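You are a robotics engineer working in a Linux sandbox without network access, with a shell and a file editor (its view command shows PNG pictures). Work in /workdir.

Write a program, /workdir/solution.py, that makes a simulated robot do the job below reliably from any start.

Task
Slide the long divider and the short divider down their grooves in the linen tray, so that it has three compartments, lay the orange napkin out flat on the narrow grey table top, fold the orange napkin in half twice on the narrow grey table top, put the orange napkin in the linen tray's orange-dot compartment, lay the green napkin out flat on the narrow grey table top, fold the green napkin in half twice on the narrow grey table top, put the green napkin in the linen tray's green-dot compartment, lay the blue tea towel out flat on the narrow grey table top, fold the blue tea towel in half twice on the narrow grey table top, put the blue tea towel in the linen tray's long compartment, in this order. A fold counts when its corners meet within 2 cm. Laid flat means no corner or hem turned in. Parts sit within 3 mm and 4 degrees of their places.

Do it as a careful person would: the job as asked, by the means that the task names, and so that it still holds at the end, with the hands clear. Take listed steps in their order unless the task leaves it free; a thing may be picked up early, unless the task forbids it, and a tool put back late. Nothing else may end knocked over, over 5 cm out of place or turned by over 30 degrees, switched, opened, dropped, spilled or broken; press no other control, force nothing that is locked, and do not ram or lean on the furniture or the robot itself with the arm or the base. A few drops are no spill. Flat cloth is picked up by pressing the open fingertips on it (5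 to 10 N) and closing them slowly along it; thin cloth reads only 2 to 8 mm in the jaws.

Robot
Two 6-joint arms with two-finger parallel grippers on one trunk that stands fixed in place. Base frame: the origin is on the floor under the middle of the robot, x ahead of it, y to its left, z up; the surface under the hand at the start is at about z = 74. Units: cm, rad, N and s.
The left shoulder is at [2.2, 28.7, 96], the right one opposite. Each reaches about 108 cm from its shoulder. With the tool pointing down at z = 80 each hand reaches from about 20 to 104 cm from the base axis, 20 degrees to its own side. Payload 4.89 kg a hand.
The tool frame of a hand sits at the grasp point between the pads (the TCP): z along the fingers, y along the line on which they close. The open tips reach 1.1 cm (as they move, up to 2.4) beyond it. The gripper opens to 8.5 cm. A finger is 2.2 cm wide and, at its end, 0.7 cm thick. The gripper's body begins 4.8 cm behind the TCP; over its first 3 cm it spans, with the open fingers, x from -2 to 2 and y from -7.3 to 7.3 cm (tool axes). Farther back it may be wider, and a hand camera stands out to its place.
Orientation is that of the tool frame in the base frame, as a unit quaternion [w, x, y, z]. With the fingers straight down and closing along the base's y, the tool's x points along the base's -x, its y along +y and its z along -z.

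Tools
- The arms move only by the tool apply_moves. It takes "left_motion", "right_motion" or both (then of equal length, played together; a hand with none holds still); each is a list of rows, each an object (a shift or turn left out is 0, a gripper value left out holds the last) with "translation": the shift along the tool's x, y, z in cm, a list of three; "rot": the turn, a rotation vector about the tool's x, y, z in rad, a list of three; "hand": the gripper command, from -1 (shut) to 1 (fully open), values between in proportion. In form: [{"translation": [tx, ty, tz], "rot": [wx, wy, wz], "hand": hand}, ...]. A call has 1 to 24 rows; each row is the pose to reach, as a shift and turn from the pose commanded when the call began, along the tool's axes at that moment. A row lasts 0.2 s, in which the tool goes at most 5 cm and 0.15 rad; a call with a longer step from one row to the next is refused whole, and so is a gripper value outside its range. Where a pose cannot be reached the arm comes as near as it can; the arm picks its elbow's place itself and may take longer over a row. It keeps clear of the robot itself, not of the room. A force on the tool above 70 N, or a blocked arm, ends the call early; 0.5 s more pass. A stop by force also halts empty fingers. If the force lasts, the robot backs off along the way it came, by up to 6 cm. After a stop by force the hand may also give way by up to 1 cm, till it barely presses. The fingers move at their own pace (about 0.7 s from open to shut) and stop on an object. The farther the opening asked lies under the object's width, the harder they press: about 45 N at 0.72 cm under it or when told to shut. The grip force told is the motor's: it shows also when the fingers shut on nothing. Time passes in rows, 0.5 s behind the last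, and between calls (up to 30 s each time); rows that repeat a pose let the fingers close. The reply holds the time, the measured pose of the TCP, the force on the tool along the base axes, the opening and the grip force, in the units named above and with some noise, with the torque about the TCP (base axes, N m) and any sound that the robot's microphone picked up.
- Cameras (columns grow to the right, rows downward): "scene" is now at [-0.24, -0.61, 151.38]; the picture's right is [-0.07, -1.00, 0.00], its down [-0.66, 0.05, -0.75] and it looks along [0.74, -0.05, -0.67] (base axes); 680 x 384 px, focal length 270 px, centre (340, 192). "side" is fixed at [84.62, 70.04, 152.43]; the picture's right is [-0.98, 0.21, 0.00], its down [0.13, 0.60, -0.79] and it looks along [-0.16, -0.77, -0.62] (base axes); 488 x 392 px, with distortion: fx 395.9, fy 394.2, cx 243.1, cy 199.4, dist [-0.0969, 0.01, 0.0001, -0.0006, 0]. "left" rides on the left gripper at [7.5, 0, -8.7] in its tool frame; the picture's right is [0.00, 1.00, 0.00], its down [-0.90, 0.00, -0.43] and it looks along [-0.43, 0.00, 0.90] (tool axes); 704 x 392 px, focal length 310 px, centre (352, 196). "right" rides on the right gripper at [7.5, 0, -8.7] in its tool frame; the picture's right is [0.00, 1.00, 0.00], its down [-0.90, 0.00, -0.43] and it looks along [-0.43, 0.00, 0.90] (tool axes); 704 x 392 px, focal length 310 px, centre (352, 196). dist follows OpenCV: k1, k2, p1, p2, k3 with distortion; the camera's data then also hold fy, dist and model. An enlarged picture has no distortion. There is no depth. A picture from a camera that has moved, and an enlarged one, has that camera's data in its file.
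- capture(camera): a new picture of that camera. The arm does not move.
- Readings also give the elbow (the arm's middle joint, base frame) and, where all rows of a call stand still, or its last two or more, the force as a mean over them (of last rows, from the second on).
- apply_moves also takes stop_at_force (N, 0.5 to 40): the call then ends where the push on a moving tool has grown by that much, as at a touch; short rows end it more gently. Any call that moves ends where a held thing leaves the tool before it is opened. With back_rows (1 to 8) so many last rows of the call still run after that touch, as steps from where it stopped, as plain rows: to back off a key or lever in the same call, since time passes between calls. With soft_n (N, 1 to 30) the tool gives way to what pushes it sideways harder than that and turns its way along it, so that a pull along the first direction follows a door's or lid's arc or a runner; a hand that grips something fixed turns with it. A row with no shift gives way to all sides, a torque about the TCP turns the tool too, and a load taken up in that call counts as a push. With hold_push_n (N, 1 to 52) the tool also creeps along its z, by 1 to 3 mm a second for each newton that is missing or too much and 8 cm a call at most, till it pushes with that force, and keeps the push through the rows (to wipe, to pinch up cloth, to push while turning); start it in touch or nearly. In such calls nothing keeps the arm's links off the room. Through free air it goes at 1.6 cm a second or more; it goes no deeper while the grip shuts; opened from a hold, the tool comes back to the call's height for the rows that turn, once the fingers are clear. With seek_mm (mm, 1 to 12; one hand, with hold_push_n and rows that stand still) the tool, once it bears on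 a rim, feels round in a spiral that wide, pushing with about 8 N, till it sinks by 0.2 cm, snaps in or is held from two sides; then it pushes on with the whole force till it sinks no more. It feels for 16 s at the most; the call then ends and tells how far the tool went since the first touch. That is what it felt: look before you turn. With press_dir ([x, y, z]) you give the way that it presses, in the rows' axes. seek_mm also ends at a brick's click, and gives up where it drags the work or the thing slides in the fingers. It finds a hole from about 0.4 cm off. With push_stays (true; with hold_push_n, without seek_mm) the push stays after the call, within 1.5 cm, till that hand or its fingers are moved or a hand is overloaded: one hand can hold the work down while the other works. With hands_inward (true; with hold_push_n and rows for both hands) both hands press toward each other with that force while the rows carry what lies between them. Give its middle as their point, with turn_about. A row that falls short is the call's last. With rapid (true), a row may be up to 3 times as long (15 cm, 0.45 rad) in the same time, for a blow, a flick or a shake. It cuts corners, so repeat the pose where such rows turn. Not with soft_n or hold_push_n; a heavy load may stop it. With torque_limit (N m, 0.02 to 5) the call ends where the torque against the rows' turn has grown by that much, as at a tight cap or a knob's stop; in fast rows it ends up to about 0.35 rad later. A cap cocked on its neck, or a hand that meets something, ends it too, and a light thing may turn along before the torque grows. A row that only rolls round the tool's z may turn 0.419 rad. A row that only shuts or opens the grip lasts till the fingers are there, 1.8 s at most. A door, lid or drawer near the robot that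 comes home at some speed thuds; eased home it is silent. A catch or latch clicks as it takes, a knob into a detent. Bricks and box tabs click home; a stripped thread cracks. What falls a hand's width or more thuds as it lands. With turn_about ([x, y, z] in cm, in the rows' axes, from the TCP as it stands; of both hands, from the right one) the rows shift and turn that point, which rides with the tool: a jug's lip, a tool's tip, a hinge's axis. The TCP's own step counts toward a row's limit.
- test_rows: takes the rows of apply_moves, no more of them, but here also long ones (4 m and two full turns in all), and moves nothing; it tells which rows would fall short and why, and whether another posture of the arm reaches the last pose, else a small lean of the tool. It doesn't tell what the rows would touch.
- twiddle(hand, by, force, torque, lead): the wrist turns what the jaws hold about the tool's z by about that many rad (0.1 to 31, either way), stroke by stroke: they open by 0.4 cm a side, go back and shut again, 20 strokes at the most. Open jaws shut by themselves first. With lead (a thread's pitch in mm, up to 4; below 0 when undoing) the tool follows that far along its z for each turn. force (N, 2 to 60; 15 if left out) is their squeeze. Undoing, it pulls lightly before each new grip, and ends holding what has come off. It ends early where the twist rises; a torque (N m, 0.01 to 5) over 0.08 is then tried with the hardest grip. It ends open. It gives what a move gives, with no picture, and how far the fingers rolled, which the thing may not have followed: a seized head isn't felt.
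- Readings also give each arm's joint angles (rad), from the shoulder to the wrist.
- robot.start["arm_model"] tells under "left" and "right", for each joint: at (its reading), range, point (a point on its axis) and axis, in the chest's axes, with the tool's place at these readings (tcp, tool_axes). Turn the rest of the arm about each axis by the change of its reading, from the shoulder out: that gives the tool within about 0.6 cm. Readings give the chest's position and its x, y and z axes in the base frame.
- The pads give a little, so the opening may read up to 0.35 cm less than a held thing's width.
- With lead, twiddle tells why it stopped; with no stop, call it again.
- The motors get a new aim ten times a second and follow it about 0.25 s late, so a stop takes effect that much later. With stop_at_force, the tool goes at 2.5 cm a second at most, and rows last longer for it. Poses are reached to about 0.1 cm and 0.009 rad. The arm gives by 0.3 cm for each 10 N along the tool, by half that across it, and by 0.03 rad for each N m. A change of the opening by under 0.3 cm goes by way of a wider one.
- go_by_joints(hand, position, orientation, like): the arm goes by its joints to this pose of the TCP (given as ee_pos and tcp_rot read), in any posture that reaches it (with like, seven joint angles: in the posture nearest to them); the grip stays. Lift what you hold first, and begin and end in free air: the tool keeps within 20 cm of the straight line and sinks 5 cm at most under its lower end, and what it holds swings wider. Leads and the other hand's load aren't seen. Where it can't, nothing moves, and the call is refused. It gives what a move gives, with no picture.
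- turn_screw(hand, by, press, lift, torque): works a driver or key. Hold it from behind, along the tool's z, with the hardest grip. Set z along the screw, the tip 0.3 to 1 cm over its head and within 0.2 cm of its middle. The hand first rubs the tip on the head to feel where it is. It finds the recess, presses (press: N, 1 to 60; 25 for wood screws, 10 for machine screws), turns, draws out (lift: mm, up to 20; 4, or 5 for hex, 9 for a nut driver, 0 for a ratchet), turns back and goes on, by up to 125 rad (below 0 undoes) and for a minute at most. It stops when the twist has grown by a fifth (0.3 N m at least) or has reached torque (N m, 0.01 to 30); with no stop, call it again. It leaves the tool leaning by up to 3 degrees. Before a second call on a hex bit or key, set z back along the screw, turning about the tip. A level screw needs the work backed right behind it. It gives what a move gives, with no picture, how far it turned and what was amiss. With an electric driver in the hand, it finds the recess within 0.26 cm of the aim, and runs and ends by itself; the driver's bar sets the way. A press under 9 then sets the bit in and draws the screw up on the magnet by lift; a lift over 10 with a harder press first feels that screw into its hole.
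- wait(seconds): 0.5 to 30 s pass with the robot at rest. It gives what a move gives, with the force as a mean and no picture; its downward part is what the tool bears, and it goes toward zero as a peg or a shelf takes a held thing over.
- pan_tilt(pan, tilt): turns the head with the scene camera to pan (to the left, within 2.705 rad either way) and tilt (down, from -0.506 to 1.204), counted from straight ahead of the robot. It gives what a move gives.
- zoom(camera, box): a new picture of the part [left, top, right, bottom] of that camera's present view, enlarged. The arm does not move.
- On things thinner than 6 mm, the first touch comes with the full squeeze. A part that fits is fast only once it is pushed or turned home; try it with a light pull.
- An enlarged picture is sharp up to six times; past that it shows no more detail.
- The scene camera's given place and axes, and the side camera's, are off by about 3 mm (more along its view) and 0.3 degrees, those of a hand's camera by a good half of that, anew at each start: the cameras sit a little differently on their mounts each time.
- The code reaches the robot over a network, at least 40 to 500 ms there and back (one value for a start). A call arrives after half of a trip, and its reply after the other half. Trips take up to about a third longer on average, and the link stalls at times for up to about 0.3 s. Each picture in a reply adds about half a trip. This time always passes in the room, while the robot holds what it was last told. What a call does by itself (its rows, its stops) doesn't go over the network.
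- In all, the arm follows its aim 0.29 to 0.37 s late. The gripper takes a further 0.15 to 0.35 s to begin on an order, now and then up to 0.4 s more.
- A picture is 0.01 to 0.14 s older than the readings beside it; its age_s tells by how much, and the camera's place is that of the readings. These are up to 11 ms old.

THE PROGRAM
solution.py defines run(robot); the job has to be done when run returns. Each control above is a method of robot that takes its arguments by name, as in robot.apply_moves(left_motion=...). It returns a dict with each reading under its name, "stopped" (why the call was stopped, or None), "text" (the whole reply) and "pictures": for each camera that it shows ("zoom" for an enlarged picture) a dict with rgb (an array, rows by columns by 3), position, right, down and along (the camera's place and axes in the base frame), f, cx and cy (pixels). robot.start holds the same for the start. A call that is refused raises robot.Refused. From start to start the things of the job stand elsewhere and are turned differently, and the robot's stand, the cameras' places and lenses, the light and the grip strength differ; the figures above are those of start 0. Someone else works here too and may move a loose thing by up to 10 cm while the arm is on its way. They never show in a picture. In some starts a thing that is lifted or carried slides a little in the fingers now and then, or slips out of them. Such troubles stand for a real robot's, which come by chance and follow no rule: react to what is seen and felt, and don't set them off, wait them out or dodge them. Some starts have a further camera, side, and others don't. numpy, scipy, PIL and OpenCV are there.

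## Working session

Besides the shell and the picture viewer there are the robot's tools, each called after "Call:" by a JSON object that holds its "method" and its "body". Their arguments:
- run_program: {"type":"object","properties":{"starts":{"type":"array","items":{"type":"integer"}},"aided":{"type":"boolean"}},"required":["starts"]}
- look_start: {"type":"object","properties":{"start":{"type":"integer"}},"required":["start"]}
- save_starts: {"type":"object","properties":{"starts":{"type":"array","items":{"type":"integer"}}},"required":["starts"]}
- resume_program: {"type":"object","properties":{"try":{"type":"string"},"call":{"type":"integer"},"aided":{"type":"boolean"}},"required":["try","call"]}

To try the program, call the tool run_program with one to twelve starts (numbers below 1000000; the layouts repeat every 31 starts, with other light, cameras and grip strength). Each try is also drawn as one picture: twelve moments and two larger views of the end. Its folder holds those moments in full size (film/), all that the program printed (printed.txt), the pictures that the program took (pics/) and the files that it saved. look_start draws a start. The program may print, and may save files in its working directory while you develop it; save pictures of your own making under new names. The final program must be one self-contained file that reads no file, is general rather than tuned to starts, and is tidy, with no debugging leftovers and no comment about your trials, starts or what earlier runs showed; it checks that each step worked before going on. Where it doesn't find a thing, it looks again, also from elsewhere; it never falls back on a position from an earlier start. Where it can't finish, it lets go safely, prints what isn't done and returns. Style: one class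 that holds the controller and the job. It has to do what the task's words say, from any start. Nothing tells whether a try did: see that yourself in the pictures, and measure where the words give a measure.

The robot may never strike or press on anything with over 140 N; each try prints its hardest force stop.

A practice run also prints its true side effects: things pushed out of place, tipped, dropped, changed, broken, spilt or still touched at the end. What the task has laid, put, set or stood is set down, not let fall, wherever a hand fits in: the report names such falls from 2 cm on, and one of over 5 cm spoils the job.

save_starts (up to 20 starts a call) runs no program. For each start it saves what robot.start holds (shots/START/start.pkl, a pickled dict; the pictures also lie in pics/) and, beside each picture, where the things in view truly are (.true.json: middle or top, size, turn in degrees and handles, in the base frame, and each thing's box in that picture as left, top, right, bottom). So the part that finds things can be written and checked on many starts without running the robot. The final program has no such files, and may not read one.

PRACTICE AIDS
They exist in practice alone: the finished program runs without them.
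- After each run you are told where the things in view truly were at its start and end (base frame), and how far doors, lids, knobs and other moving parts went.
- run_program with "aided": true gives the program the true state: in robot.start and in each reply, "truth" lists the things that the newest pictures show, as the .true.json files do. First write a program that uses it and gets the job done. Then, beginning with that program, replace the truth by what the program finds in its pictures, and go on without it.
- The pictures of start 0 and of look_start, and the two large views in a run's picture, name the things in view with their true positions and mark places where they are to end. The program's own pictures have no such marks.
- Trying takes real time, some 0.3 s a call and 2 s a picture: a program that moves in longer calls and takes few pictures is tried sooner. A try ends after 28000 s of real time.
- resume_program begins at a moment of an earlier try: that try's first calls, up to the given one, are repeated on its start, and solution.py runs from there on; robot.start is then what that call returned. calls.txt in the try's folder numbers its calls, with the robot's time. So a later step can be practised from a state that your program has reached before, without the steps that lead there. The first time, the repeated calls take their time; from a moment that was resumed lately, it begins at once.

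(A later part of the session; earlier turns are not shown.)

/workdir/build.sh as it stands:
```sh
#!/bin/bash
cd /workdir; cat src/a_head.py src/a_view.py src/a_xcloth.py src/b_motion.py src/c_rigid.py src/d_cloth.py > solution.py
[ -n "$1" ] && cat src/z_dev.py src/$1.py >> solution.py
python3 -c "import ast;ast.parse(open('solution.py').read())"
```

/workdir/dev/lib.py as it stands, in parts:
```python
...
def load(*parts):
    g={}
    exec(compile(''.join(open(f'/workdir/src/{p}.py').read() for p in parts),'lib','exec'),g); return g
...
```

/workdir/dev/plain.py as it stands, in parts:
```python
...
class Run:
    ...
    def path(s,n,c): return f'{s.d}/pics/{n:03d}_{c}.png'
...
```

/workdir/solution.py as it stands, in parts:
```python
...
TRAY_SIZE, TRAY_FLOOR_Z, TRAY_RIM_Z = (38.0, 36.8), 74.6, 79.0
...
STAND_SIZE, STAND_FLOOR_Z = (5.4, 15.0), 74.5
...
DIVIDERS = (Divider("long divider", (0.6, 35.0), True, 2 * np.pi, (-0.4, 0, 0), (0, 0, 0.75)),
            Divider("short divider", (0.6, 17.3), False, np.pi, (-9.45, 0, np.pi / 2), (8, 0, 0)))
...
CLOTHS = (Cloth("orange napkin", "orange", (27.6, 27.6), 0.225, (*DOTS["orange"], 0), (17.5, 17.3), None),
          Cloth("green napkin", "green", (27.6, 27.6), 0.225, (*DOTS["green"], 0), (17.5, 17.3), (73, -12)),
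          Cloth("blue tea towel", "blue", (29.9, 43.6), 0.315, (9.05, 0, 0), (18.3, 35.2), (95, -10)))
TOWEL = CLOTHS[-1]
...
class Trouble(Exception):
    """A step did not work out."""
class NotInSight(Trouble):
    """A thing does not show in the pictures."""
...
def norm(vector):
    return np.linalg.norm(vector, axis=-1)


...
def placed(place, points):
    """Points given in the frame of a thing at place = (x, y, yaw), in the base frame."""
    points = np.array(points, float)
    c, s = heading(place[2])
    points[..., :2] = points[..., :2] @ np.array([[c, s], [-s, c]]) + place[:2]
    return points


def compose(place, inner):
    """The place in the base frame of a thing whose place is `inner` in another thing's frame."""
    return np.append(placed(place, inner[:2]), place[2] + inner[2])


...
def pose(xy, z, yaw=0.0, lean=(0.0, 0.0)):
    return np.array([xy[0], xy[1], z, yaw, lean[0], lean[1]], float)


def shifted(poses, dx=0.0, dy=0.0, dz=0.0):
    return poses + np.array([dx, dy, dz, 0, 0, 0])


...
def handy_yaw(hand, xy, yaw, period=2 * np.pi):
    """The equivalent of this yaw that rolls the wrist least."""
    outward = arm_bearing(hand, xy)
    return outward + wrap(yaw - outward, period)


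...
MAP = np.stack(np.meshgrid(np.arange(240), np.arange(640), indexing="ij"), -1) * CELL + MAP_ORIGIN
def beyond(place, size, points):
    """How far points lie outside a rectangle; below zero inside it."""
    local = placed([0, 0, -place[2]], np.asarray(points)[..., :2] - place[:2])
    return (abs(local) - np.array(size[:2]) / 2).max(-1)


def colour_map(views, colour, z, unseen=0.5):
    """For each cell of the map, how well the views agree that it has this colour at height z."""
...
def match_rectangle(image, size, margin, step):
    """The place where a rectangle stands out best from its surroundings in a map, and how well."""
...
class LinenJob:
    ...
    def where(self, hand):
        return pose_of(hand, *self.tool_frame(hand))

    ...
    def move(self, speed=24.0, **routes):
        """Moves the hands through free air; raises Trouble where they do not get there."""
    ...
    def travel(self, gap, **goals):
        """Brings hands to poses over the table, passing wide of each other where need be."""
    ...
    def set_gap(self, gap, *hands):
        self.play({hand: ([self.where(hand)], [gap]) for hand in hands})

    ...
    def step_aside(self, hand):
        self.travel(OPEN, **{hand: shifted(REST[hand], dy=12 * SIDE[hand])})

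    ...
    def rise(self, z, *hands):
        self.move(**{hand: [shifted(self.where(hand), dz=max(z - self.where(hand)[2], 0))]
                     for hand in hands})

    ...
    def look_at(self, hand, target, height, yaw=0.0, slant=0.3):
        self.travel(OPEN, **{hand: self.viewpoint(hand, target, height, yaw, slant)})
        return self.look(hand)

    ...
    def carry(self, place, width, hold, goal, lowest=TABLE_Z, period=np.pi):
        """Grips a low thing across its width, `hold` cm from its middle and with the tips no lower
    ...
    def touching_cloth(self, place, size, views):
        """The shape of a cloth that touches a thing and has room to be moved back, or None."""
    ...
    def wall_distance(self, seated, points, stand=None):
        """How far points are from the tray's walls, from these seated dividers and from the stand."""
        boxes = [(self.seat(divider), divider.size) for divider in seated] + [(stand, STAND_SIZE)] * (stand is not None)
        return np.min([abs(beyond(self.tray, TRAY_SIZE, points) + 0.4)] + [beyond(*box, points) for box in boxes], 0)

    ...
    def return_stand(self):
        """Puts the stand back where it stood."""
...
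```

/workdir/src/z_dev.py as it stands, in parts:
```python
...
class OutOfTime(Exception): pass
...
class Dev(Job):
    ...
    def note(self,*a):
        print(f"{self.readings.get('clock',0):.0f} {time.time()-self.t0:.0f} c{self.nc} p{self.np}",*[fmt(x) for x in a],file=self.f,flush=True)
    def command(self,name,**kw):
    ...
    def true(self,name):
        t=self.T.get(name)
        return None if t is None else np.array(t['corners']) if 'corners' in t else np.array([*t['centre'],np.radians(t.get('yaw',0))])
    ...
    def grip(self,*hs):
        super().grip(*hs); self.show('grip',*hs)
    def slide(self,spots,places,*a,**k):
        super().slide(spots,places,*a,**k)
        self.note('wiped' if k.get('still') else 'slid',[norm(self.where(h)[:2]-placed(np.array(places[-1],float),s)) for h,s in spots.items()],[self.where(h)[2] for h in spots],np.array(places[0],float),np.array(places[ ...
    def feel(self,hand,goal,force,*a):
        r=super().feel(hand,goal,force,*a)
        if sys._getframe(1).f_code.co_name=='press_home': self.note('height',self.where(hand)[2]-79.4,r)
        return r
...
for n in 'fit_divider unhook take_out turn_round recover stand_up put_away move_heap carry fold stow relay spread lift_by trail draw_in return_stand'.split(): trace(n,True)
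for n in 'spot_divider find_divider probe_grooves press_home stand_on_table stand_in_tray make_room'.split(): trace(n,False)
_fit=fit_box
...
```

View /tmp/a.png

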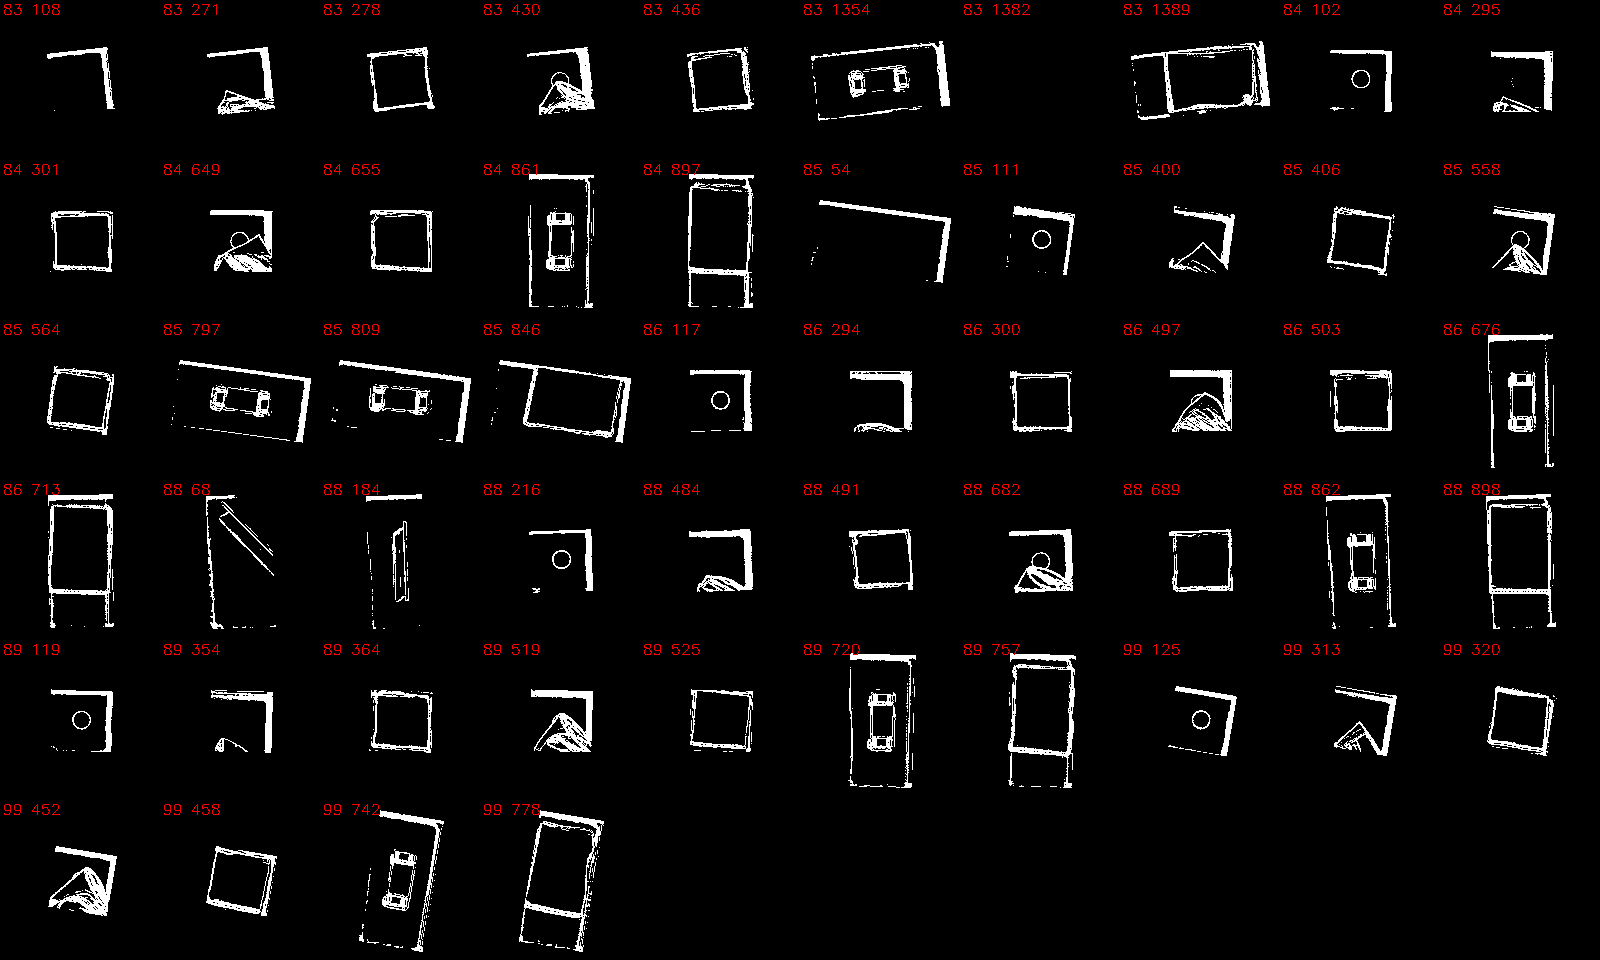

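View /workdir/runs/037_start82/p079_right_survey.png

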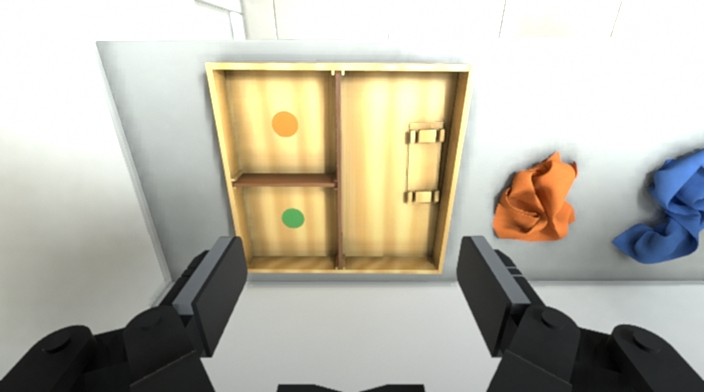

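```bash
cd /workdir && python3 - <<'E'
import sys; sys.path.insert(0,'dev'); from ed import sub
sub('c_rigid','abs(axes[2, 0]) > 0.96','abs(axes[2, 0]) > 0.87')
sub('c_rigid','''    def stand_in_tray(self):
        """The place of the stand in the long compartment, where only its edges set it off from the wood."""
        middle = compose(self.tray, TOWEL.compartment)
        view = self.look_at("right", middle, 32, handy_yaw("right", middle, middle[2], np.pi), 0.2)
        edges = (colour_map([view], "edge", TRAY_FLOOR_Z + 1.2, 0) > 0.6) & (beyond(middle, TOWEL.room, MAP) < -2.5)
        return match_rectangle(edges.astype(np.float32), STAND_SIZE, 0.4, 0.04)[0]
''','''    def spot_stand(self):
        """Looks for the stand in the compartments, where only its edges set it off from the wood. Returns
        how well it shows, its place, the middle of what shows of it, and the middle of its compartment."""
        found = []
        for cloth in CLOTHS[::-1]:
            middle = compose(self.tray, cloth.compartment)
            view = self.look_at("right", middle, 32, handy_yaw("right", middle, middle[2], np.pi), 0.2)
            edges = (colour_map([view], "edge", TRAY_FLOOR_Z + 1.2, 0) > 0.6) & (beyond(middle, cloth.room, MAP) < -2.5)
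            place, score = match_rectangle(edges.astype(np.float32), STAND_SIZE, 0.4, 0.04)
            if score > (0.04 if cloth is TOWEL else 0.11):
                found.append((score, place, MAP[edges & (beyond(place, STAND_SIZE, MAP) < 0)].mean(0), middle[:2]))
            if score > 0.16:
                break
        if not found:
            raise NotInSight("the stand is not in sight")
        return max(found, key=lambda option: option[0])

    def stand_in_tray(self, hold):
        """The place of the stand in the tray, after sliding it off any wall that would hinder a grip."""
        for count in range(3):
            score, place, spot, middle = self.spot_stand()
            jaws = placed(place, np.linspace((-1, 0), (1, 0), 25) * (STAND_SIZE[0] / 2 + 2) + (0, hold))
            if self.wall_distance(DIVIDERS, jaws).min() > 1.4 and (count or score > 0.22):
                return place
            self.travel(0, right=pose(spot, TRAY_RIM_Z + 4, 0.4))
            self.feel("right", pose(spot, TRAY_FLOOR_Z, 0.4), 3)
            self.slide({"right": (0, 0)}, [(*spot, 0), (*middle, 0)], self.where("right")[2] + 0.3)
        raise Trouble("the stand does not come free of the tray's walls")
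''')
sub('c_rigid','''        self.step_aside("left")
        if place is None:
            place, hold = self.stand_in_tray(), 4.6
        else:
''','''        self.step_aside("left")
        hold, self.stand_astray = 4.6, False
        if place is None:
            place = self.stand_in_tray(hold)
        else:
''')
sub('c_rigid','(10, 4), (4.6, -4.6, 0))','(10, 4), (hold, -hold, 0))')
sub('c_rigid','''        self.carry(place, STAND_SIZE[0], hold, np.append(goal[:2], place[2] + after - before), period=2 * np.pi)
''','''        self.stand_astray = True
        self.carry(place, STAND_SIZE[0], hold, np.append(goal[:2], place[2] + after - before), period=2 * np.pi)
        self.stand_astray = False
''')
sub('b_motion','''        self.stand_home = None
''','''        self.stand_home = None
        self.stand_astray = False                       # whether the stand was taken up and not set down
''')
sub('d_cloth','''            if stand is not None:
                heap = self.touching_cloth(stand, STAND_SIZE, views)
''','''            if stand is not None or self.stand_astray:
                heap = stand is not None and self.touching_cloth(stand, STAND_SIZE, views)
''')
E
sed -i "s/stand_on_table stand_in_tray make_room/stand_on_table stand_in_tray spot_stand make_room/" src/z_dev.py
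cat > src/edge.py <<'E'
BACK={0:6,2:8,4:11,7:14,8:17,9:20,20:5,11:14,23:7,13:23,21:24,1:27,14:6}
class Edge(Dev):
    dropped=False
    def set_down(self,goal,force):
        if not self.dropped and any(f.name=='move_stand' for f in traceback.extract_stack()):
            self.dropped=True
            self.rise(goal[2]+9,'right'); now=self.where('right'); end=shifted(goal,dz=9)
            f=max(1-BACK.get(self.layout,9)/norm(end[:2]-now[:2]),0)
            self.move(right=[now+f*(end-now)]); self.set_gap(7.5,'right'); self.command('wait',seconds=1); self.note('DROPPED',f)
            raise Trouble('dropped')
        super().set_down(goal,force)
    def spot_stand(self):
        r=super().spot_stand(); self.note('true',self.true('divider stand')); return r
    def move_heap(self,hand,shape,goal):
        if hand=='left': self.flatten()
        super().move_heap(hand,shape,goal)
    def flatten(self,*a):
        self.return_stand(); self.note('stand',self.true('divider stand'),self.stand_home); raise OutOfTime()
def run(robot):
    b=Edge(robot); b.limit=780
    try: b.run()
    except OutOfTime: pass
    except Exception: b.note(traceback.format_exc())
    b.note('END')
E
./build.sh; awk 'length>120' solution.py; python3 - <<'E'
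import sys; sys.path.insert(0,'/workdir/dev'); from plain import *
# the new search, on the saved views of the stand in the tray
for st,n in (('83',1354),('84',861),('85',797),('86',676),('88',862),('89',720),('99',742)):
    R=Run('036_start'+st); b=R.b; b.look_at=lambda *a:R.view(n,'right')
    r=b.spot_stand(); print(st,round(float(r[0]),2),*r[1:],b.stand_in_tray(4.6))
E
./build.sh edge; cd /workdir; python3 - <<'E'
import sys; sys.path.insert(0,'/workdir/dev'); from t import *
import json
for k in range(31):
    T={}
    for f in glob.glob(f'/workdir/shots/{k}/pics/*.true.json'):
        for t in json.load(open(f))['things']: T[t['name']]=t
    if 'linen tray' in T: print(k,T['linen tray']['yaw'],end=' | ')
E
```

```text
83 0.32 [ 92.25 -59.75   0.12] [ 92.27 -60.2 ] [ 92.32 -59.21] [ 92.25 -59.75   0.12]
84 0.32 [ 82.75 -74.5    1.56] [ 83.19 -74.94] [ 82.86 -74.16] [ 82.75 -74.5    1.56]
85 0.32 [ 73.75 -57.5    3.04] [ 73.89 -57.54] [ 73.98 -57.1 ] [ 73.75 -57.5    3.04]
86 0.33 [ 80.75 -81.75   1.56] [ 81.37 -81.81] [ 80.62 -82.13] [ 80.75 -81.75   1.56]
88 0.29 [ 83.75 -68.25   1.56] [ 84.03 -68.58] [ 83.5  -68.68] [ 83.75 -68.25   1.56]
89 0.29 [ 85.75 -68.25   1.56] [ 86.29 -68.39] [ 85.55 -68.57] [ 85.75 -68.25   1.56]
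99 0.32 [ 83.5 -73.    1.4] [ 83.86 -73.1 ] [ 83.69 -72.78] [ 83.5 -73.    1.4]
0 -89.0 | 1 96.0 | 2 -90.0 | 3 81.0 | 4 -89.0 | 5 -95.0 | 6 -99.0 | 7 -86.0 | 8 -91.0 | 9 -90.0 | 10 92.0 | 11 -6.0 | 12 -80.0 | 13 -91.0 | 14 -174.0 | 15 82.0 | 16 -94.0 | 17 -87.0 | 18 -92.0 | 19 -89.0 | 20 89.0 | 21 7.0 | 22 -91.0 | 23 172.0 | 24 -90.0 | 25 -85.0 | 26 -88.0 | 27 -91.0 | 28 -83.0 | 29 -93.0 | 30 -87.0 | 
```

```bash
cd /workdir && sed -i 's/1:27,/1:10,/' src/edge.py && ./build.sh edge
```

```text
(no output)
```

Call:
{"method": "run_program", "body": {"starts": [124,126,128,131,132,133,137,125,144,135,147,138], "aided": true}}

```text
start 124: the program ran to its end; ended at 259 s after 148 calls; force stops 0; side effects: none; picture: runs/038_start124/film.png
truly, at the start (base frame, cm): linen tray middle [81.7, -57.0, 76.5], turned -89.0 degrees; long divider middle [66.7, -13.8, 76.9], turned 1.0 degrees; short divider middle [70.4, -13.7, 76.9], turned 1.0 degrees; orange napkin middle [85.6, -17.9, 76.0]; narrow grey table top top [83.3, -27.0, 74.0], turned -90.0 degrees; linen tray's orange-dot compartment top [90.5, -47.4, 74.6], turned -89.0 degrees; green napkin middle [74.5, 22.8, 75.8]; linen tray's green-dot compartment top [72.6, -47.7, 74.6], turned -89.0 degrees; blue tea towel middle [88.2, 5.3, 76.0]; linen tray's long compartment top [81.9, -66.1, 74.6], turned -89.0 degrees; divider stand middle [68.7, -13.7, 74.8], turned 1.0 degrees
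truly, at the end (base frame, cm): linen tray middle [81.7, -57.0, 76.5], turned -89.0 degrees; long divider middle [81.8, -56.3, 77.0], turned -89.0 degrees; short divider middle [81.6, -47.6, 77.0], turned -179.0 degrees; orange napkin middle [85.6, -17.9, 76.0]; narrow grey table top top [83.3, -27.0, 74.0], turned -90.0 degrees; linen tray's orange-dot compartment top [90.5, -47.4, 74.6], turned -89.0 degrees; green napkin middle [74.5, 22.8, 75.8]; linen tray's green-dot compartment top [72.6, -47.7, 74.6], turned -89.0 degrees; blue tea towel middle [88.2, 5.3, 76.0]; linen tray's long compartment top [81.9, -66.1, 74.6], turned -89.0 degrees; divider stand middle [68.4, -14.6, 74.8], turned 6.0 degrees
Setback: dropped

start 126: the program ran to its end; ended at 254 s after 135 calls; force stops 0; side effects: none; picture: runs/038_start126/film.png
truly, at the start (base frame, cm): linen tray middle [82.7, -57.8, 76.5], turned -90.0 degrees; long divider middle [64.6, -12.7, 76.9], turned 1.0 degrees; short divider middle [68.3, -12.6, 76.9], turned 1.0 degrees; orange napkin middle [83.9, -18.2, 75.7]; narrow grey table top top [83.3, -27.0, 74.0], turned -90.0 degrees; linen tray's orange-dot compartment top [91.6, -48.3, 74.6], turned -90.0 degrees; green napkin middle [74.5, 22.8, 75.8]; linen tray's green-dot compartment top [73.7, -48.4, 74.6], turned -90.0 degrees; blue tea towel middle [88.2, 5.3, 76.0]; linen tray's long compartment top [82.7, -66.8, 74.6], turned -90.0 degrees; divider stand middle [66.6, -12.7, 74.8], turned 1.0 degrees
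truly, at the end (base frame, cm): linen tray middle [82.7, -57.8, 76.5], turned -90.0 degrees; long divider middle [82.8, -57.0, 77.0], turned -90.0 degrees; short divider middle [82.8, -48.4, 77.0], turned -179.0 degrees; orange napkin middle [83.9, -18.2, 75.7]; narrow grey table top top [83.3, -27.0, 74.0], turned -90.0 degrees; linen tray's orange-dot compartment top [91.6, -48.3, 74.6], turned -90.0 degrees; green napkin middle [74.5, 22.8, 75.8]; linen tray's green-dot compartment top [73.7, -48.4, 74.6], turned -90.0 degrees; blue tea towel middle [88.2, 5.3, 76.0]; linen tray's long compartment top [82.8, -66.8, 74.6], turned -90.0 degrees; divider stand middle [66.0, -13.3, 74.8], turned 5.0 degrees
Setback: dropped

start 128: the program ran to its end; ended at 671 s after 341 calls; force stops 0; side effects: none; picture: runs/038_start128/film.png
truly, at the start (base frame, cm): linen tray middle [81.3, -57.6, 76.5], turned -89.0 degrees; long divider middle [66.3, -10.3, 76.9], turned -13.0 degrees; short divider middle [69.9, -11.1, 76.9], turned -13.0 degrees; orange napkin middle [87.8, -17.8, 76.0]; narrow grey table top top [83.3, -27.0, 74.0], turned -90.0 degrees; linen tray's orange-dot compartment top [90.1, -48.0, 74.6], turned -89.0 degrees; green napkin middle [74.5, 22.8, 75.8]; linen tray's green-dot compartment top [72.2, -48.2, 74.6], turned -89.0 degrees; blue tea towel middle [88.2, 5.3, 76.0]; linen tray's long compartment top [81.4, -66.6, 74.6], turned -89.0 degrees; divider stand middle [68.3, -10.7, 74.8], turned -13.0 degrees; door middle [5.0, -97.2, 99.9], turned to 0.0 degrees (shut 0.0, open 100.0)
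truly, at the end (base frame, cm): linen tray middle [81.2, -57.7, 76.5], turned -89.0 degrees; long divider middle [81.1, -57.0, 77.0], turned -89.0 degrees; short divider middle [81.1, -48.3, 77.0], turned -180.0 degrees; orange napkin middle [87.8, -17.8, 76.0]; narrow grey table top top [83.3, -27.0, 74.0], turned -90.0 degrees; linen tray's orange-dot compartment top [90.1, -48.1, 74.6], turned -89.0 degrees; green napkin middle [74.5, 22.8, 75.8]; linen tray's green-dot compartment top [72.2, -48.3, 74.6], turned -89.0 degrees; blue tea towel middle [88.2, 5.3, 76.0]; linen tray's long compartment top [81.3, -66.7, 74.6], turned -89.0 degrees
truly, parts that move: door turns from 0 (shut) to 100 (open) degrees: 0 at the start, 0 to 0 on the way, 0 at the end
Setback: dropped
Setback: the stand does not come free of the tray's walls
Setback: the fingers did not close on the thing's sides
Setback: the stand does not come free of the tray's walls
Setback: the stand does not come free of the tray's walls
Setback: the fingers did not close on the thing's sides
Setback: the stand is not back in its place
Setback: stopped in row 13 (right hand): the held thing left the tool; the commanded pose is now the measured one

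start 131: the program ran to its end; ended at 889 s after 418 calls; force stops 1, the hardest at 70 N; side effects: none; picture: runs/038_start131/film.png
truly, at the start (base frame, cm): linen tray middle [81.9, -59.8, 76.5], turned -86.0 degrees; long divider middle [69.3, -10.2, 76.9], turned -4.0 degrees; short divider middle [73.0, -10.4, 76.9], turned -4.0 degrees; orange napkin middle [80.6, -20.8, 75.9]; narrow grey table top top [83.3, -27.0, 74.0], turned -90.0 degrees; linen tray's orange-dot compartment top [90.1, -49.8, 74.6], turned -86.0 degrees; green napkin middle [74.5, 22.8, 75.8]; linen tray's green-dot compartment top [72.3, -51.0, 74.6], turned -86.0 degrees; blue tea towel middle [88.2, 5.3, 76.0]; linen tray's long compartment top [82.5, -68.9, 74.6], turned -86.0 degrees; divider stand middle [71.3, -10.3, 74.8], turned -4.0 degrees
truly, at the end (base frame, cm): linen tray middle [81.9, -59.9, 76.5], turned -86.0 degrees; long divider middle [81.8, -59.2, 77.0], turned -86.0 degrees; short divider middle [81.2, -50.6, 77.0], turned -176.0 degrees; orange napkin middle [89.3, -21.1, 76.4]; narrow grey table top top [83.3, -27.0, 74.0], turned -90.0 degrees; linen tray's orange-dot compartment top [90.2, -49.8, 74.6], turned -86.0 degrees; green napkin middle [74.5, 22.8, 75.8]; linen tray's green-dot compartment top [72.3, -51.1, 74.6], turned -86.0 degrees; blue tea towel middle [88.2, 5.3, 76.0]; linen tray's long compartment top [82.6, -68.9, 74.6], turned -86.0 degrees; divider stand middle [76.2, -45.5, 78.5], turned -11.0 degrees
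Setback: dropped
Setback: the fingers did not close on the thing's sides
Setback: the fingers did not close on the thing's sides
Setback: the fingers did not close on the thing's sides
Setback: the fingers did not close on the thing's sides
Setback: the fingers did not close on the thing's sides
Setback: the fingers did not close on the thing's sides
Setback: the fingers did not close on the thing's sides
Setback: the fingers did not close on the thing's sides
Setback: the fingers did not close on the thing's sides
Setback: the fingers did not close on the thing's sides
Setback: the fingers did not close on the thing's sides
Setback: the fingers did not close on the thing's sides
Setback: the stand is not back in its place
Setback: the fingers did not close on the thing's sides
Setback: the fingers did not close on the thing's sides
Setback: the fingers did not close on the thing's sides
Setback: the fingers did not close on the thing's sides
Setback: the fingers did not close on the thing's sides
Setback: the stand is not back in its place
Setback: the fingers did not close on the thing's sides
Setback: the fingers did not close on the thing's sides
Setback: the fingers did not close on the thing's sides
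Setback: the fingers did not close on the thing's sides

start 132: the program ran to its end; ended at 814 s after 360 calls; force stops 0; side effects: none; picture: runs/038_start132/film.png
truly, at the start (base frame, cm): linen tray middle [81.3, -58.1, 76.5], turned -91.0 degrees; long divider middle [67.2, -8.1, 76.9], turned 15.0 degrees; short divider middle [70.8, -7.2, 76.9], turned 15.0 degrees; orange napkin middle [87.3, -16.0, 76.0]; narrow grey table top top [83.3, -27.0, 74.0], turned -90.0 degrees; linen tray's orange-dot compartment top [90.4, -48.8, 74.6], turned -91.0 degrees; green napkin middle [74.5, 22.8, 75.8]; linen tray's green-dot compartment top [72.5, -48.6, 74.6], turned -91.0 degrees; blue tea towel middle [88.2, 5.3, 76.0]; linen tray's long compartment top [81.2, -67.2, 74.6], turned -91.0 degrees; divider stand middle [69.1, -7.6, 74.8], turned 15.0 degrees
truly, at the end (base frame, cm): linen tray middle [80.3, -57.6, 76.5], turned -89.0 degrees; long divider middle [80.2, -56.9, 77.0], turned -89.0 degrees; short divider middle [94.2, -56.9, 79.7], turned -97.0 degrees; orange napkin middle [87.3, -16.0, 76.0]; narrow grey table top top [83.3, -27.0, 74.0], turned -90.0 degrees; linen tray's orange-dot compartment top [89.1, -48.0, 74.6], turned -89.0 degrees; green napkin middle [74.5, 22.8, 75.8]; linen tray's green-dot compartment top [71.2, -48.3, 74.6], turned -89.0 degrees; blue tea towel middle [88.2, 5.3, 76.0]; linen tray's long compartment top [80.5, -66.6, 74.6], turned -89.0 degrees; divider stand middle [68.9, -7.7, 74.8], turned -162.0 degrees
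Setback: dropped
Setback: the fingers did not close on the thing's sides
Setback: the fingers did not close on the thing's sides
Setback: the fingers did not close on the thing's sides
Setback: the fingers did not close on the thing's sides
Setback: the fingers did not close on the thing's sides
Setback: the fingers did not close on the thing's sides
Setback: the fingers did not close on the thing's sides
Setback: the fingers did not close on the thing's sides
Setback: the fingers did not close on the thing's sides
Setback: the stand is not back in its place
Setback: the fingers did not close on the thing's sides
Setback: the fingers did not close on the thing's sides
Setback: the fingers did not close on the thing's sides
Setback: the fingers did not close on the thing's sides
Setback: the fingers did not close on the thing's sides
Setback: the stand is not back in its place
Not done: lay out, fold and stow the orange napkin
Not done: lay out, fold and stow the green napkin
Not done: lay out, fold and stow the blue tea towel

start 133: the program ran to its end; ended at 912 s after 473 calls; force stops 1, the hardest at 70 N; side effects: linen tray is still touched; picture: runs/038_start133/film.png
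truly, at the start (base frame, cm): linen tray middle [82.6, -56.0, 76.5], turned -90.0 degrees; long divider middle [61.2, -33.3, 76.4], turned -3.0 degrees; short divider middle [68.4, -16.0, 76.9], turned 0.0 degrees; orange napkin middle [83.7, -21.7, 76.1]; narrow grey table top top [83.3, -27.0, 74.0], turned -90.0 degrees; linen tray's orange-dot compartment top [91.5, -46.5, 74.6], turned -90.0 degrees; green napkin middle [74.5, 22.8, 75.8]; linen tray's green-dot compartment top [73.6, -46.5, 74.6], turned -90.0 degrees; blue tea towel middle [88.2, 5.3, 76.0]; linen tray's long compartment top [82.6, -65.0, 74.6], turned -90.0 degrees; divider stand middle [66.7, -16.0, 74.8], turned 0.0 degrees
truly, at the end (base frame, cm): linen tray middle [82.6, -56.0, 76.5], turned -90.0 degrees; long divider middle [82.6, -55.3, 77.0], turned -90.0 degrees; short divider middle [82.6, -46.5, 77.0], turned 180.0 degrees; orange napkin middle [83.7, -21.7, 76.1]; narrow grey table top top [83.3, -27.0, 74.0], turned -90.0 degrees; linen tray's orange-dot compartment top [91.6, -46.5, 74.6], turned -90.0 degrees; green napkin middle [74.5, 22.8, 75.8]; linen tray's green-dot compartment top [73.7, -46.5, 74.6], turned -90.0 degrees; blue tea towel middle [88.2, 5.3, 76.0]; linen tray's long compartment top [82.6, -65.0, 74.6], turned -90.0 degrees; divider stand middle [78.2, -43.2, 78.5], turned -44.0 degrees
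Setback: dropped
Setback: the fingers did not close on the thing's sides
Setback: the fingers did not close on the thing's sides
Setback: the fingers did not close on the thing's sides
Setback: the fingers did not close on the thing's sides
Setback: the fingers did not close on the thing's sides
Setback: the fingers did not close on the thing's sides
Setback: the fingers did not close on the thing's sides
Setback: the fingers did not close on the thing's sides
Setback: the fingers did not close on the thing's sides
Setback: the fingers did not close on the thing's sides
Setback: the fingers did not close on the thing's sides
Setback: the fingers did not close on the thing's sides
Setback: the stand is not back in its place
Setback: the fingers did not close on the thing's sides
Setback: the fingers did not close on the thing's sides
Setback: the fingers did not close on the thing's sides
Setback: the fingers did not close on the thing's sides
Setback: the fingers did not close on the thing's sides
Setback: the stand is not back in its place
Setback: the fingers did not close on the thing's sides
Setback: the fingers did not close on the thing's sides
Setback: the fingers did not close on the thing's sides
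Setback: the fingers did not close on the thing's sides
Setback: the fingers did not close on the thing's sides
Setback: the stand is not back in its place
Setback: the fingers did not close on the thing's sides
Setback: the fingers did not close on the thing's sides
Setback: the fingers did not close on the thing's sides
Setback: the fingers did not close on the thing's sides
Setback: the fingers did not close on the thing's sides
Setback: the stand is not back in its place
Setback: the fingers did not close on the thing's sides

start 137: the program ran to its end; ended at 889 s after 460 calls; force stops 1, the hardest at 70 N; side effects: none; picture: runs/038_start137/film.png
truly, at the start (base frame, cm): linen tray middle [82.3, -59.2, 76.5], turned -91.0 degrees; long divider middle [68.9, -8.9, 76.9], turned -12.0 degrees; short divider middle [72.5, -9.6, 76.9], turned -12.0 degrees; orange napkin middle [90.7, -20.1, 75.9]; narrow grey table top top [83.3, -27.0, 74.0], turned -90.0 degrees; linen tray's orange-dot compartment top [91.4, -49.9, 74.6], turned -91.0 degrees; green napkin middle [74.5, 22.8, 75.8]; linen tray's green-dot compartment top [73.5, -49.6, 74.6], turned -91.0 degrees; blue tea towel middle [88.2, 5.3, 76.0]; linen tray's long compartment top [82.1, -68.3, 74.6], turned -91.0 degrees; divider stand middle [70.8, -9.3, 74.8], turned -12.0 degrees; door middle [5.0, -97.2, 99.9], turned to 0.0 degrees (shut 0.0, open 100.0)
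truly, at the end (base frame, cm): linen tray middle [82.3, -59.2, 76.5], turned -91.0 degrees; long divider middle [82.3, -58.5, 77.0], turned -91.0 degrees; short divider middle [82.6, -49.8, 77.0], turned 179.0 degrees; orange napkin middle [90.7, -20.1, 75.9]; narrow grey table top top [83.3, -27.0, 74.0], turned -90.0 degrees; linen tray's orange-dot compartment top [91.5, -49.9, 74.6], turned -91.0 degrees; green napkin middle [74.5, 22.8, 75.8]; linen tray's green-dot compartment top [73.6, -49.6, 74.6], turned -91.0 degrees; blue tea towel middle [88.2, 5.3, 76.0]; linen tray's long compartment top [82.2, -68.2, 74.6], turned -91.0 degrees; divider stand middle [78.6, -46.3, 78.6], turned -57.0 degrees
truly, parts that move: door turns from 0 (shut) to 100 (open) degrees: 0 at the start, 0 to 0 on the way, 0 at the end
Setback: dropped
Setback: the fingers did not close on the thing's sides
Setback: the fingers did not close on the thing's sides
Setback: the fingers did not close on the thing's sides
Setback: the fingers did not close on the thing's sides
Setback: the fingers did not close on the thing's sides
Setback: the fingers did not close on the thing's sides
Setback: the fingers did not close on the thing's sides
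Setback: the fingers did not close on the thing's sides
Setback: the fingers did not close on the thing's sides
Setback: the fingers did not close on the thing's sides
Setback: the fingers did not close on the thing's sides
Setback: the fingers did not close on the thing's sides
Setback: the stand is not back in its place
Setback: the fingers did not close on the thing's sides
Setback: the fingers did not close on the thing's sides
Setback: the fingers did not close on the thing's sides
Setback: the fingers did not close on the thing's sides
Setback: the fingers did not close on the thing's sides
Setback: the stand is not back in its place
Setback: the fingers did not close on the thing's sides
Setback: the fingers did not close on the thing's sides
Setback: the fingers did not close on the thing's sides
Setback: the fingers did not close on the thing's sides
Setback: the fingers did not close on the thing's sides
Setback: the stand is not back in its place
Setback: the fingers did not close on the thing's sides
Setback: the fingers did not close on the thing's sides
Setback: the fingers did not close on the thing's sides
Setback: the fingers did not close on the thing's sides
Setback: the fingers did not close on the thing's sides
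Setback: the stand is not back in its place

start 125: the program ran to its end; ended at 266 s after 155 calls; force stops 0; side effects: none; picture: runs/038_start125/film.png
truly, at the start (base frame, cm): linen tray middle [83.5, -62.6, 76.5], turned 96.0 degrees; long divider middle [67.0, -8.7, 76.9], turned -1.0 degrees; short divider middle [70.7, -8.8, 76.9], turned -1.0 degrees; orange napkin middle [81.4, -20.6, 75.9]; narrow grey table top top [83.3, -27.0, 74.0], turned -90.0 degrees; linen tray's orange-dot compartment top [75.5, -72.9, 74.6], turned 96.0 degrees; green napkin middle [74.5, 22.8, 75.8]; linen tray's green-dot compartment top [93.3, -71.1, 74.6], turned 96.0 degrees; blue tea towel middle [88.2, 5.3, 76.0]; linen tray's long compartment top [82.6, -53.6, 74.6], turned 96.0 degrees; divider stand middle [69.0, -8.8, 74.8], turned -1.0 degrees
truly, at the end (base frame, cm): linen tray middle [83.5, -62.6, 76.5], turned 96.0 degrees; long divider middle [83.5, -63.3, 77.0], turned 96.0 degrees; short divider middle [84.4, -72.1, 77.0], turned -174.0 degrees; orange napkin middle [81.4, -20.6, 75.9]; narrow grey table top top [83.3, -27.0, 74.0], turned -90.0 degrees; linen tray's orange-dot compartment top [75.5, -72.9, 74.6], turned 96.0 degrees; green napkin middle [74.5, 22.8, 75.8]; linen tray's green-dot compartment top [93.3, -71.1, 74.6], turned 96.0 degrees; blue tea towel middle [88.2, 5.3, 76.0]; linen tray's long compartment top [82.6, -53.6, 74.6], turned 96.0 degrees; divider stand middle [68.6, -9.4, 74.8], turned -4.0 degrees
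Setback: dropped
Setback: the fingers did not close on the thing's sides
Setback: the fingers did not close on the thing's sides

start 144: the program ran to its end; ended at 249 s after 141 calls; force stops 0; side effects: none; picture: runs/038_start144/film.png
truly, at the start (base frame, cm): linen tray middle [81.7, -56.9, 76.5], turned 89.0 degrees; long divider middle [65.7, -17.9, 76.9], turned -6.0 degrees; short divider middle [69.4, -18.3, 76.9], turned -6.0 degrees; orange napkin middle [86.1, -21.6, 75.9]; narrow grey table top top [83.3, -27.0, 74.0], turned -90.0 degrees; linen tray's orange-dot compartment top [72.6, -66.3, 74.6], turned 89.0 degrees; green napkin middle [74.5, 22.8, 75.8]; linen tray's green-dot compartment top [90.5, -66.5, 74.6], turned 89.0 degrees; blue tea towel middle [88.2, 5.3, 76.0]; linen tray's long compartment top [81.8, -47.9, 74.6], turned 89.0 degrees; divider stand middle [67.7, -18.1, 74.8], turned -6.0 degrees
truly, at the end (base frame, cm): linen tray middle [81.7, -56.9, 76.5], turned 89.0 degrees; long divider middle [81.8, -57.6, 77.0], turned 89.0 degrees; short divider middle [81.6, -66.5, 77.0], turned 179.0 degrees; orange napkin middle [86.1, -21.6, 75.9]; narrow grey table top top [83.3, -27.0, 74.0], turned -90.0 degrees; linen tray's orange-dot compartment top [72.6, -66.3, 74.6], turned 89.0 degrees; green napkin middle [74.5, 22.8, 75.8]; linen tray's green-dot compartment top [90.5, -66.5, 74.6], turned 89.0 degrees; blue tea towel middle [88.2, 5.3, 76.0]; linen tray's long compartment top [81.8, -47.9, 74.6], turned 89.0 degrees; divider stand middle [67.4, -18.7, 74.8], turned -2.0 degrees
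Setback: dropped

start 135: the program ran to its end; ended at 887 s after 421 calls; force stops 0; side effects: divider stand tipped; picture: runs/038_start135/film.png
truly, at the start (base frame, cm): linen tray middle [83.8, -66.3, 76.5], turned -6.0 degrees; long divider middle [65.1, -16.9, 76.9], turned -2.0 degrees; short divider middle [68.8, -17.1, 76.9], turned -2.0 degrees; orange napkin middle [90.2, -26.9, 76.0]; narrow grey table top top [83.3, -32.0, 74.0], turned -90.0 degrees; linen tray's orange-dot compartment top [75.3, -56.4, 74.6], turned -6.0 degrees; green napkin middle [74.5, 17.8, 75.8]; linen tray's green-dot compartment top [73.4, -74.2, 74.6], turned -6.0 degrees; blue tea towel middle [88.2, 0.3, 76.0]; linen tray's long compartment top [92.8, -67.3, 74.6], turned -6.0 degrees; divider stand middle [67.1, -17.0, 74.8], turned -2.0 degrees
truly, at the end (base frame, cm): linen tray middle [83.8, -66.3, 76.5], turned -6.0 degrees; long divider middle [83.1, -66.2, 77.0], turned -6.0 degrees; short divider middle [74.5, -65.3, 77.0], turned -96.0 degrees; orange napkin middle [90.2, -26.9, 76.0]; narrow grey table top top [83.3, -32.0, 74.0], turned -90.0 degrees; linen tray's orange-dot compartment top [75.4, -56.4, 74.6], turned -6.0 degrees; green napkin middle [74.5, 17.8, 75.8]; linen tray's green-dot compartment top [73.4, -74.2, 74.6], turned -6.0 degrees; blue tea towel middle [88.2, 0.3, 76.0]; linen tray's long compartment top [92.8, -67.3, 74.6], turned -6.0 degrees
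Setback: dropped
Setback: the fingers did not close on the thing's sides
Setback: the fingers did not close on the thing's sides
Setback: the fingers did not close on the thing's sides
Setback: the fingers did not close on the thing's sides
Setback: the fingers did not close on the thing's sides
Setback: the fingers did not close on the thing's sides
Setback: the fingers did not close on the thing's sides
Setback: the fingers did not close on the thing's sides
Setback: the fingers did not close on the thing's sides
Setback: the fingers did not close on the thing's sides
Setback: the fingers did not close on the thing's sides
Setback: the fingers did not close on the thing's sides
Setback: the stand is not back in its place
Setback: the fingers did not close on the thing's sides
Setback: the fingers did not close on the thing's sides
Setback: the fingers did not close on the thing's sides
Setback: the fingers did not close on the thing's sides

start 147: the program ran to its end; ended at 245 s after 147 calls; force stops 0; side effects: none; picture: runs/038_start147/film.png
truly, at the start (base frame, cm): linen tray middle [82.8, -58.3, 76.5], turned 172.0 degrees; long divider middle [67.4, -11.1, 76.9], turned 1.0 degrees; short divider middle [71.1, -11.0, 76.9], turned 1.0 degrees; orange napkin middle [86.5, -19.5, 75.9]; narrow grey table top top [83.3, -27.0, 74.0], turned -90.0 degrees; linen tray's orange-dot compartment top [90.9, -68.4, 74.6], turned 172.0 degrees; green napkin middle [74.5, 22.8, 75.8]; linen tray's green-dot compartment top [93.3, -50.6, 74.6], turned 172.0 degrees; blue tea towel middle [88.2, 5.3, 76.0]; linen tray's long compartment top [73.8, -57.0, 74.6], turned 172.0 degrees; divider stand middle [69.4, -11.1, 74.8], turned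 1.0 degrees; door middle [5.0, -97.2, 99.9], turned to 0.0 degrees (shut 0.0, open 100.0)
truly, at the end (base frame, cm): linen tray middle [82.8, -58.3, 76.5], turned 172.0 degrees; long divider middle [83.5, -58.4, 77.0], turned 172.0 degrees; short divider middle [92.1, -59.5, 77.0], turned -98.0 degrees; orange napkin middle [86.5, -19.5, 75.9]; narrow grey table top top [83.3, -27.0, 74.0], turned -90.0 degrees; linen tray's orange-dot compartment top [90.9, -68.4, 74.6], turned 172.0 degrees; green napkin middle [74.5, 22.8, 75.8]; linen tray's green-dot compartment top [93.3, -50.6, 74.6], turned 172.0 degrees; blue tea towel middle [88.2, 5.3, 76.0]; linen tray's long compartment top [73.8, -57.0, 74.6], turned 172.0 degrees; divider stand middle [69.4, -10.8, 74.8], turned 0.0 degrees
truly, parts that move: door turns from 0 (shut) to 100 (open) degrees: 0 at the start, 0 to 0 on the way, 0 at the end
Setback: dropped

start 138: the program ran to its end; ended at 233 s after 137 calls; force stops 0; side effects: none; picture: runs/038_start138/film.png
truly, at the start (base frame, cm): linen tray middle [83.1, -60.2, 76.5], turned -174.0 degrees; long divider middle [66.5, -19.1, 76.9], turned -7.0 degrees; short divider middle [70.2, -19.6, 76.9], turned -7.0 degrees; orange napkin middle [82.4, -20.7, 75.9]; narrow grey table top top [83.3, -27.0, 74.0], turned -90.0 degrees; linen tray's orange-dot compartment top [93.4, -68.1, 74.6], turned -174.0 degrees; green napkin middle [74.5, 22.8, 75.8]; linen tray's green-dot compartment top [91.7, -50.3, 74.6], turned -174.0 degrees; blue tea towel middle [88.2, 5.3, 76.0]; linen tray's long compartment top [74.1, -61.1, 74.6], turned -174.0 degrees; divider stand middle [68.5, -19.4, 74.8], turned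 -7.0 degrees
truly, at the end (base frame, cm): linen tray middle [83.2, -60.2, 76.5], turned -174.0 degrees; long divider middle [83.9, -60.1, 77.0], turned -174.0 degrees; short divider middle [92.6, -59.3, 77.0], turned -84.0 degrees; orange napkin middle [82.4, -20.7, 75.9]; narrow grey table top top [83.3, -27.0, 74.0], turned -90.0 degrees; linen tray's orange-dot compartment top [93.4, -68.1, 74.6], turned -174.0 degrees; green napkin middle [74.5, 22.8, 75.8]; linen tray's green-dot compartment top [91.7, -50.3, 74.6], turned -174.0 degrees; blue tea towel middle [88.2, 5.3, 76.0]; linen tray's long compartment top [74.1, -61.1, 74.6], turned -174.0 degrees; divider stand middle [68.0, -19.0, 74.8], turned -3.0 degrees
Setback: dropped
```

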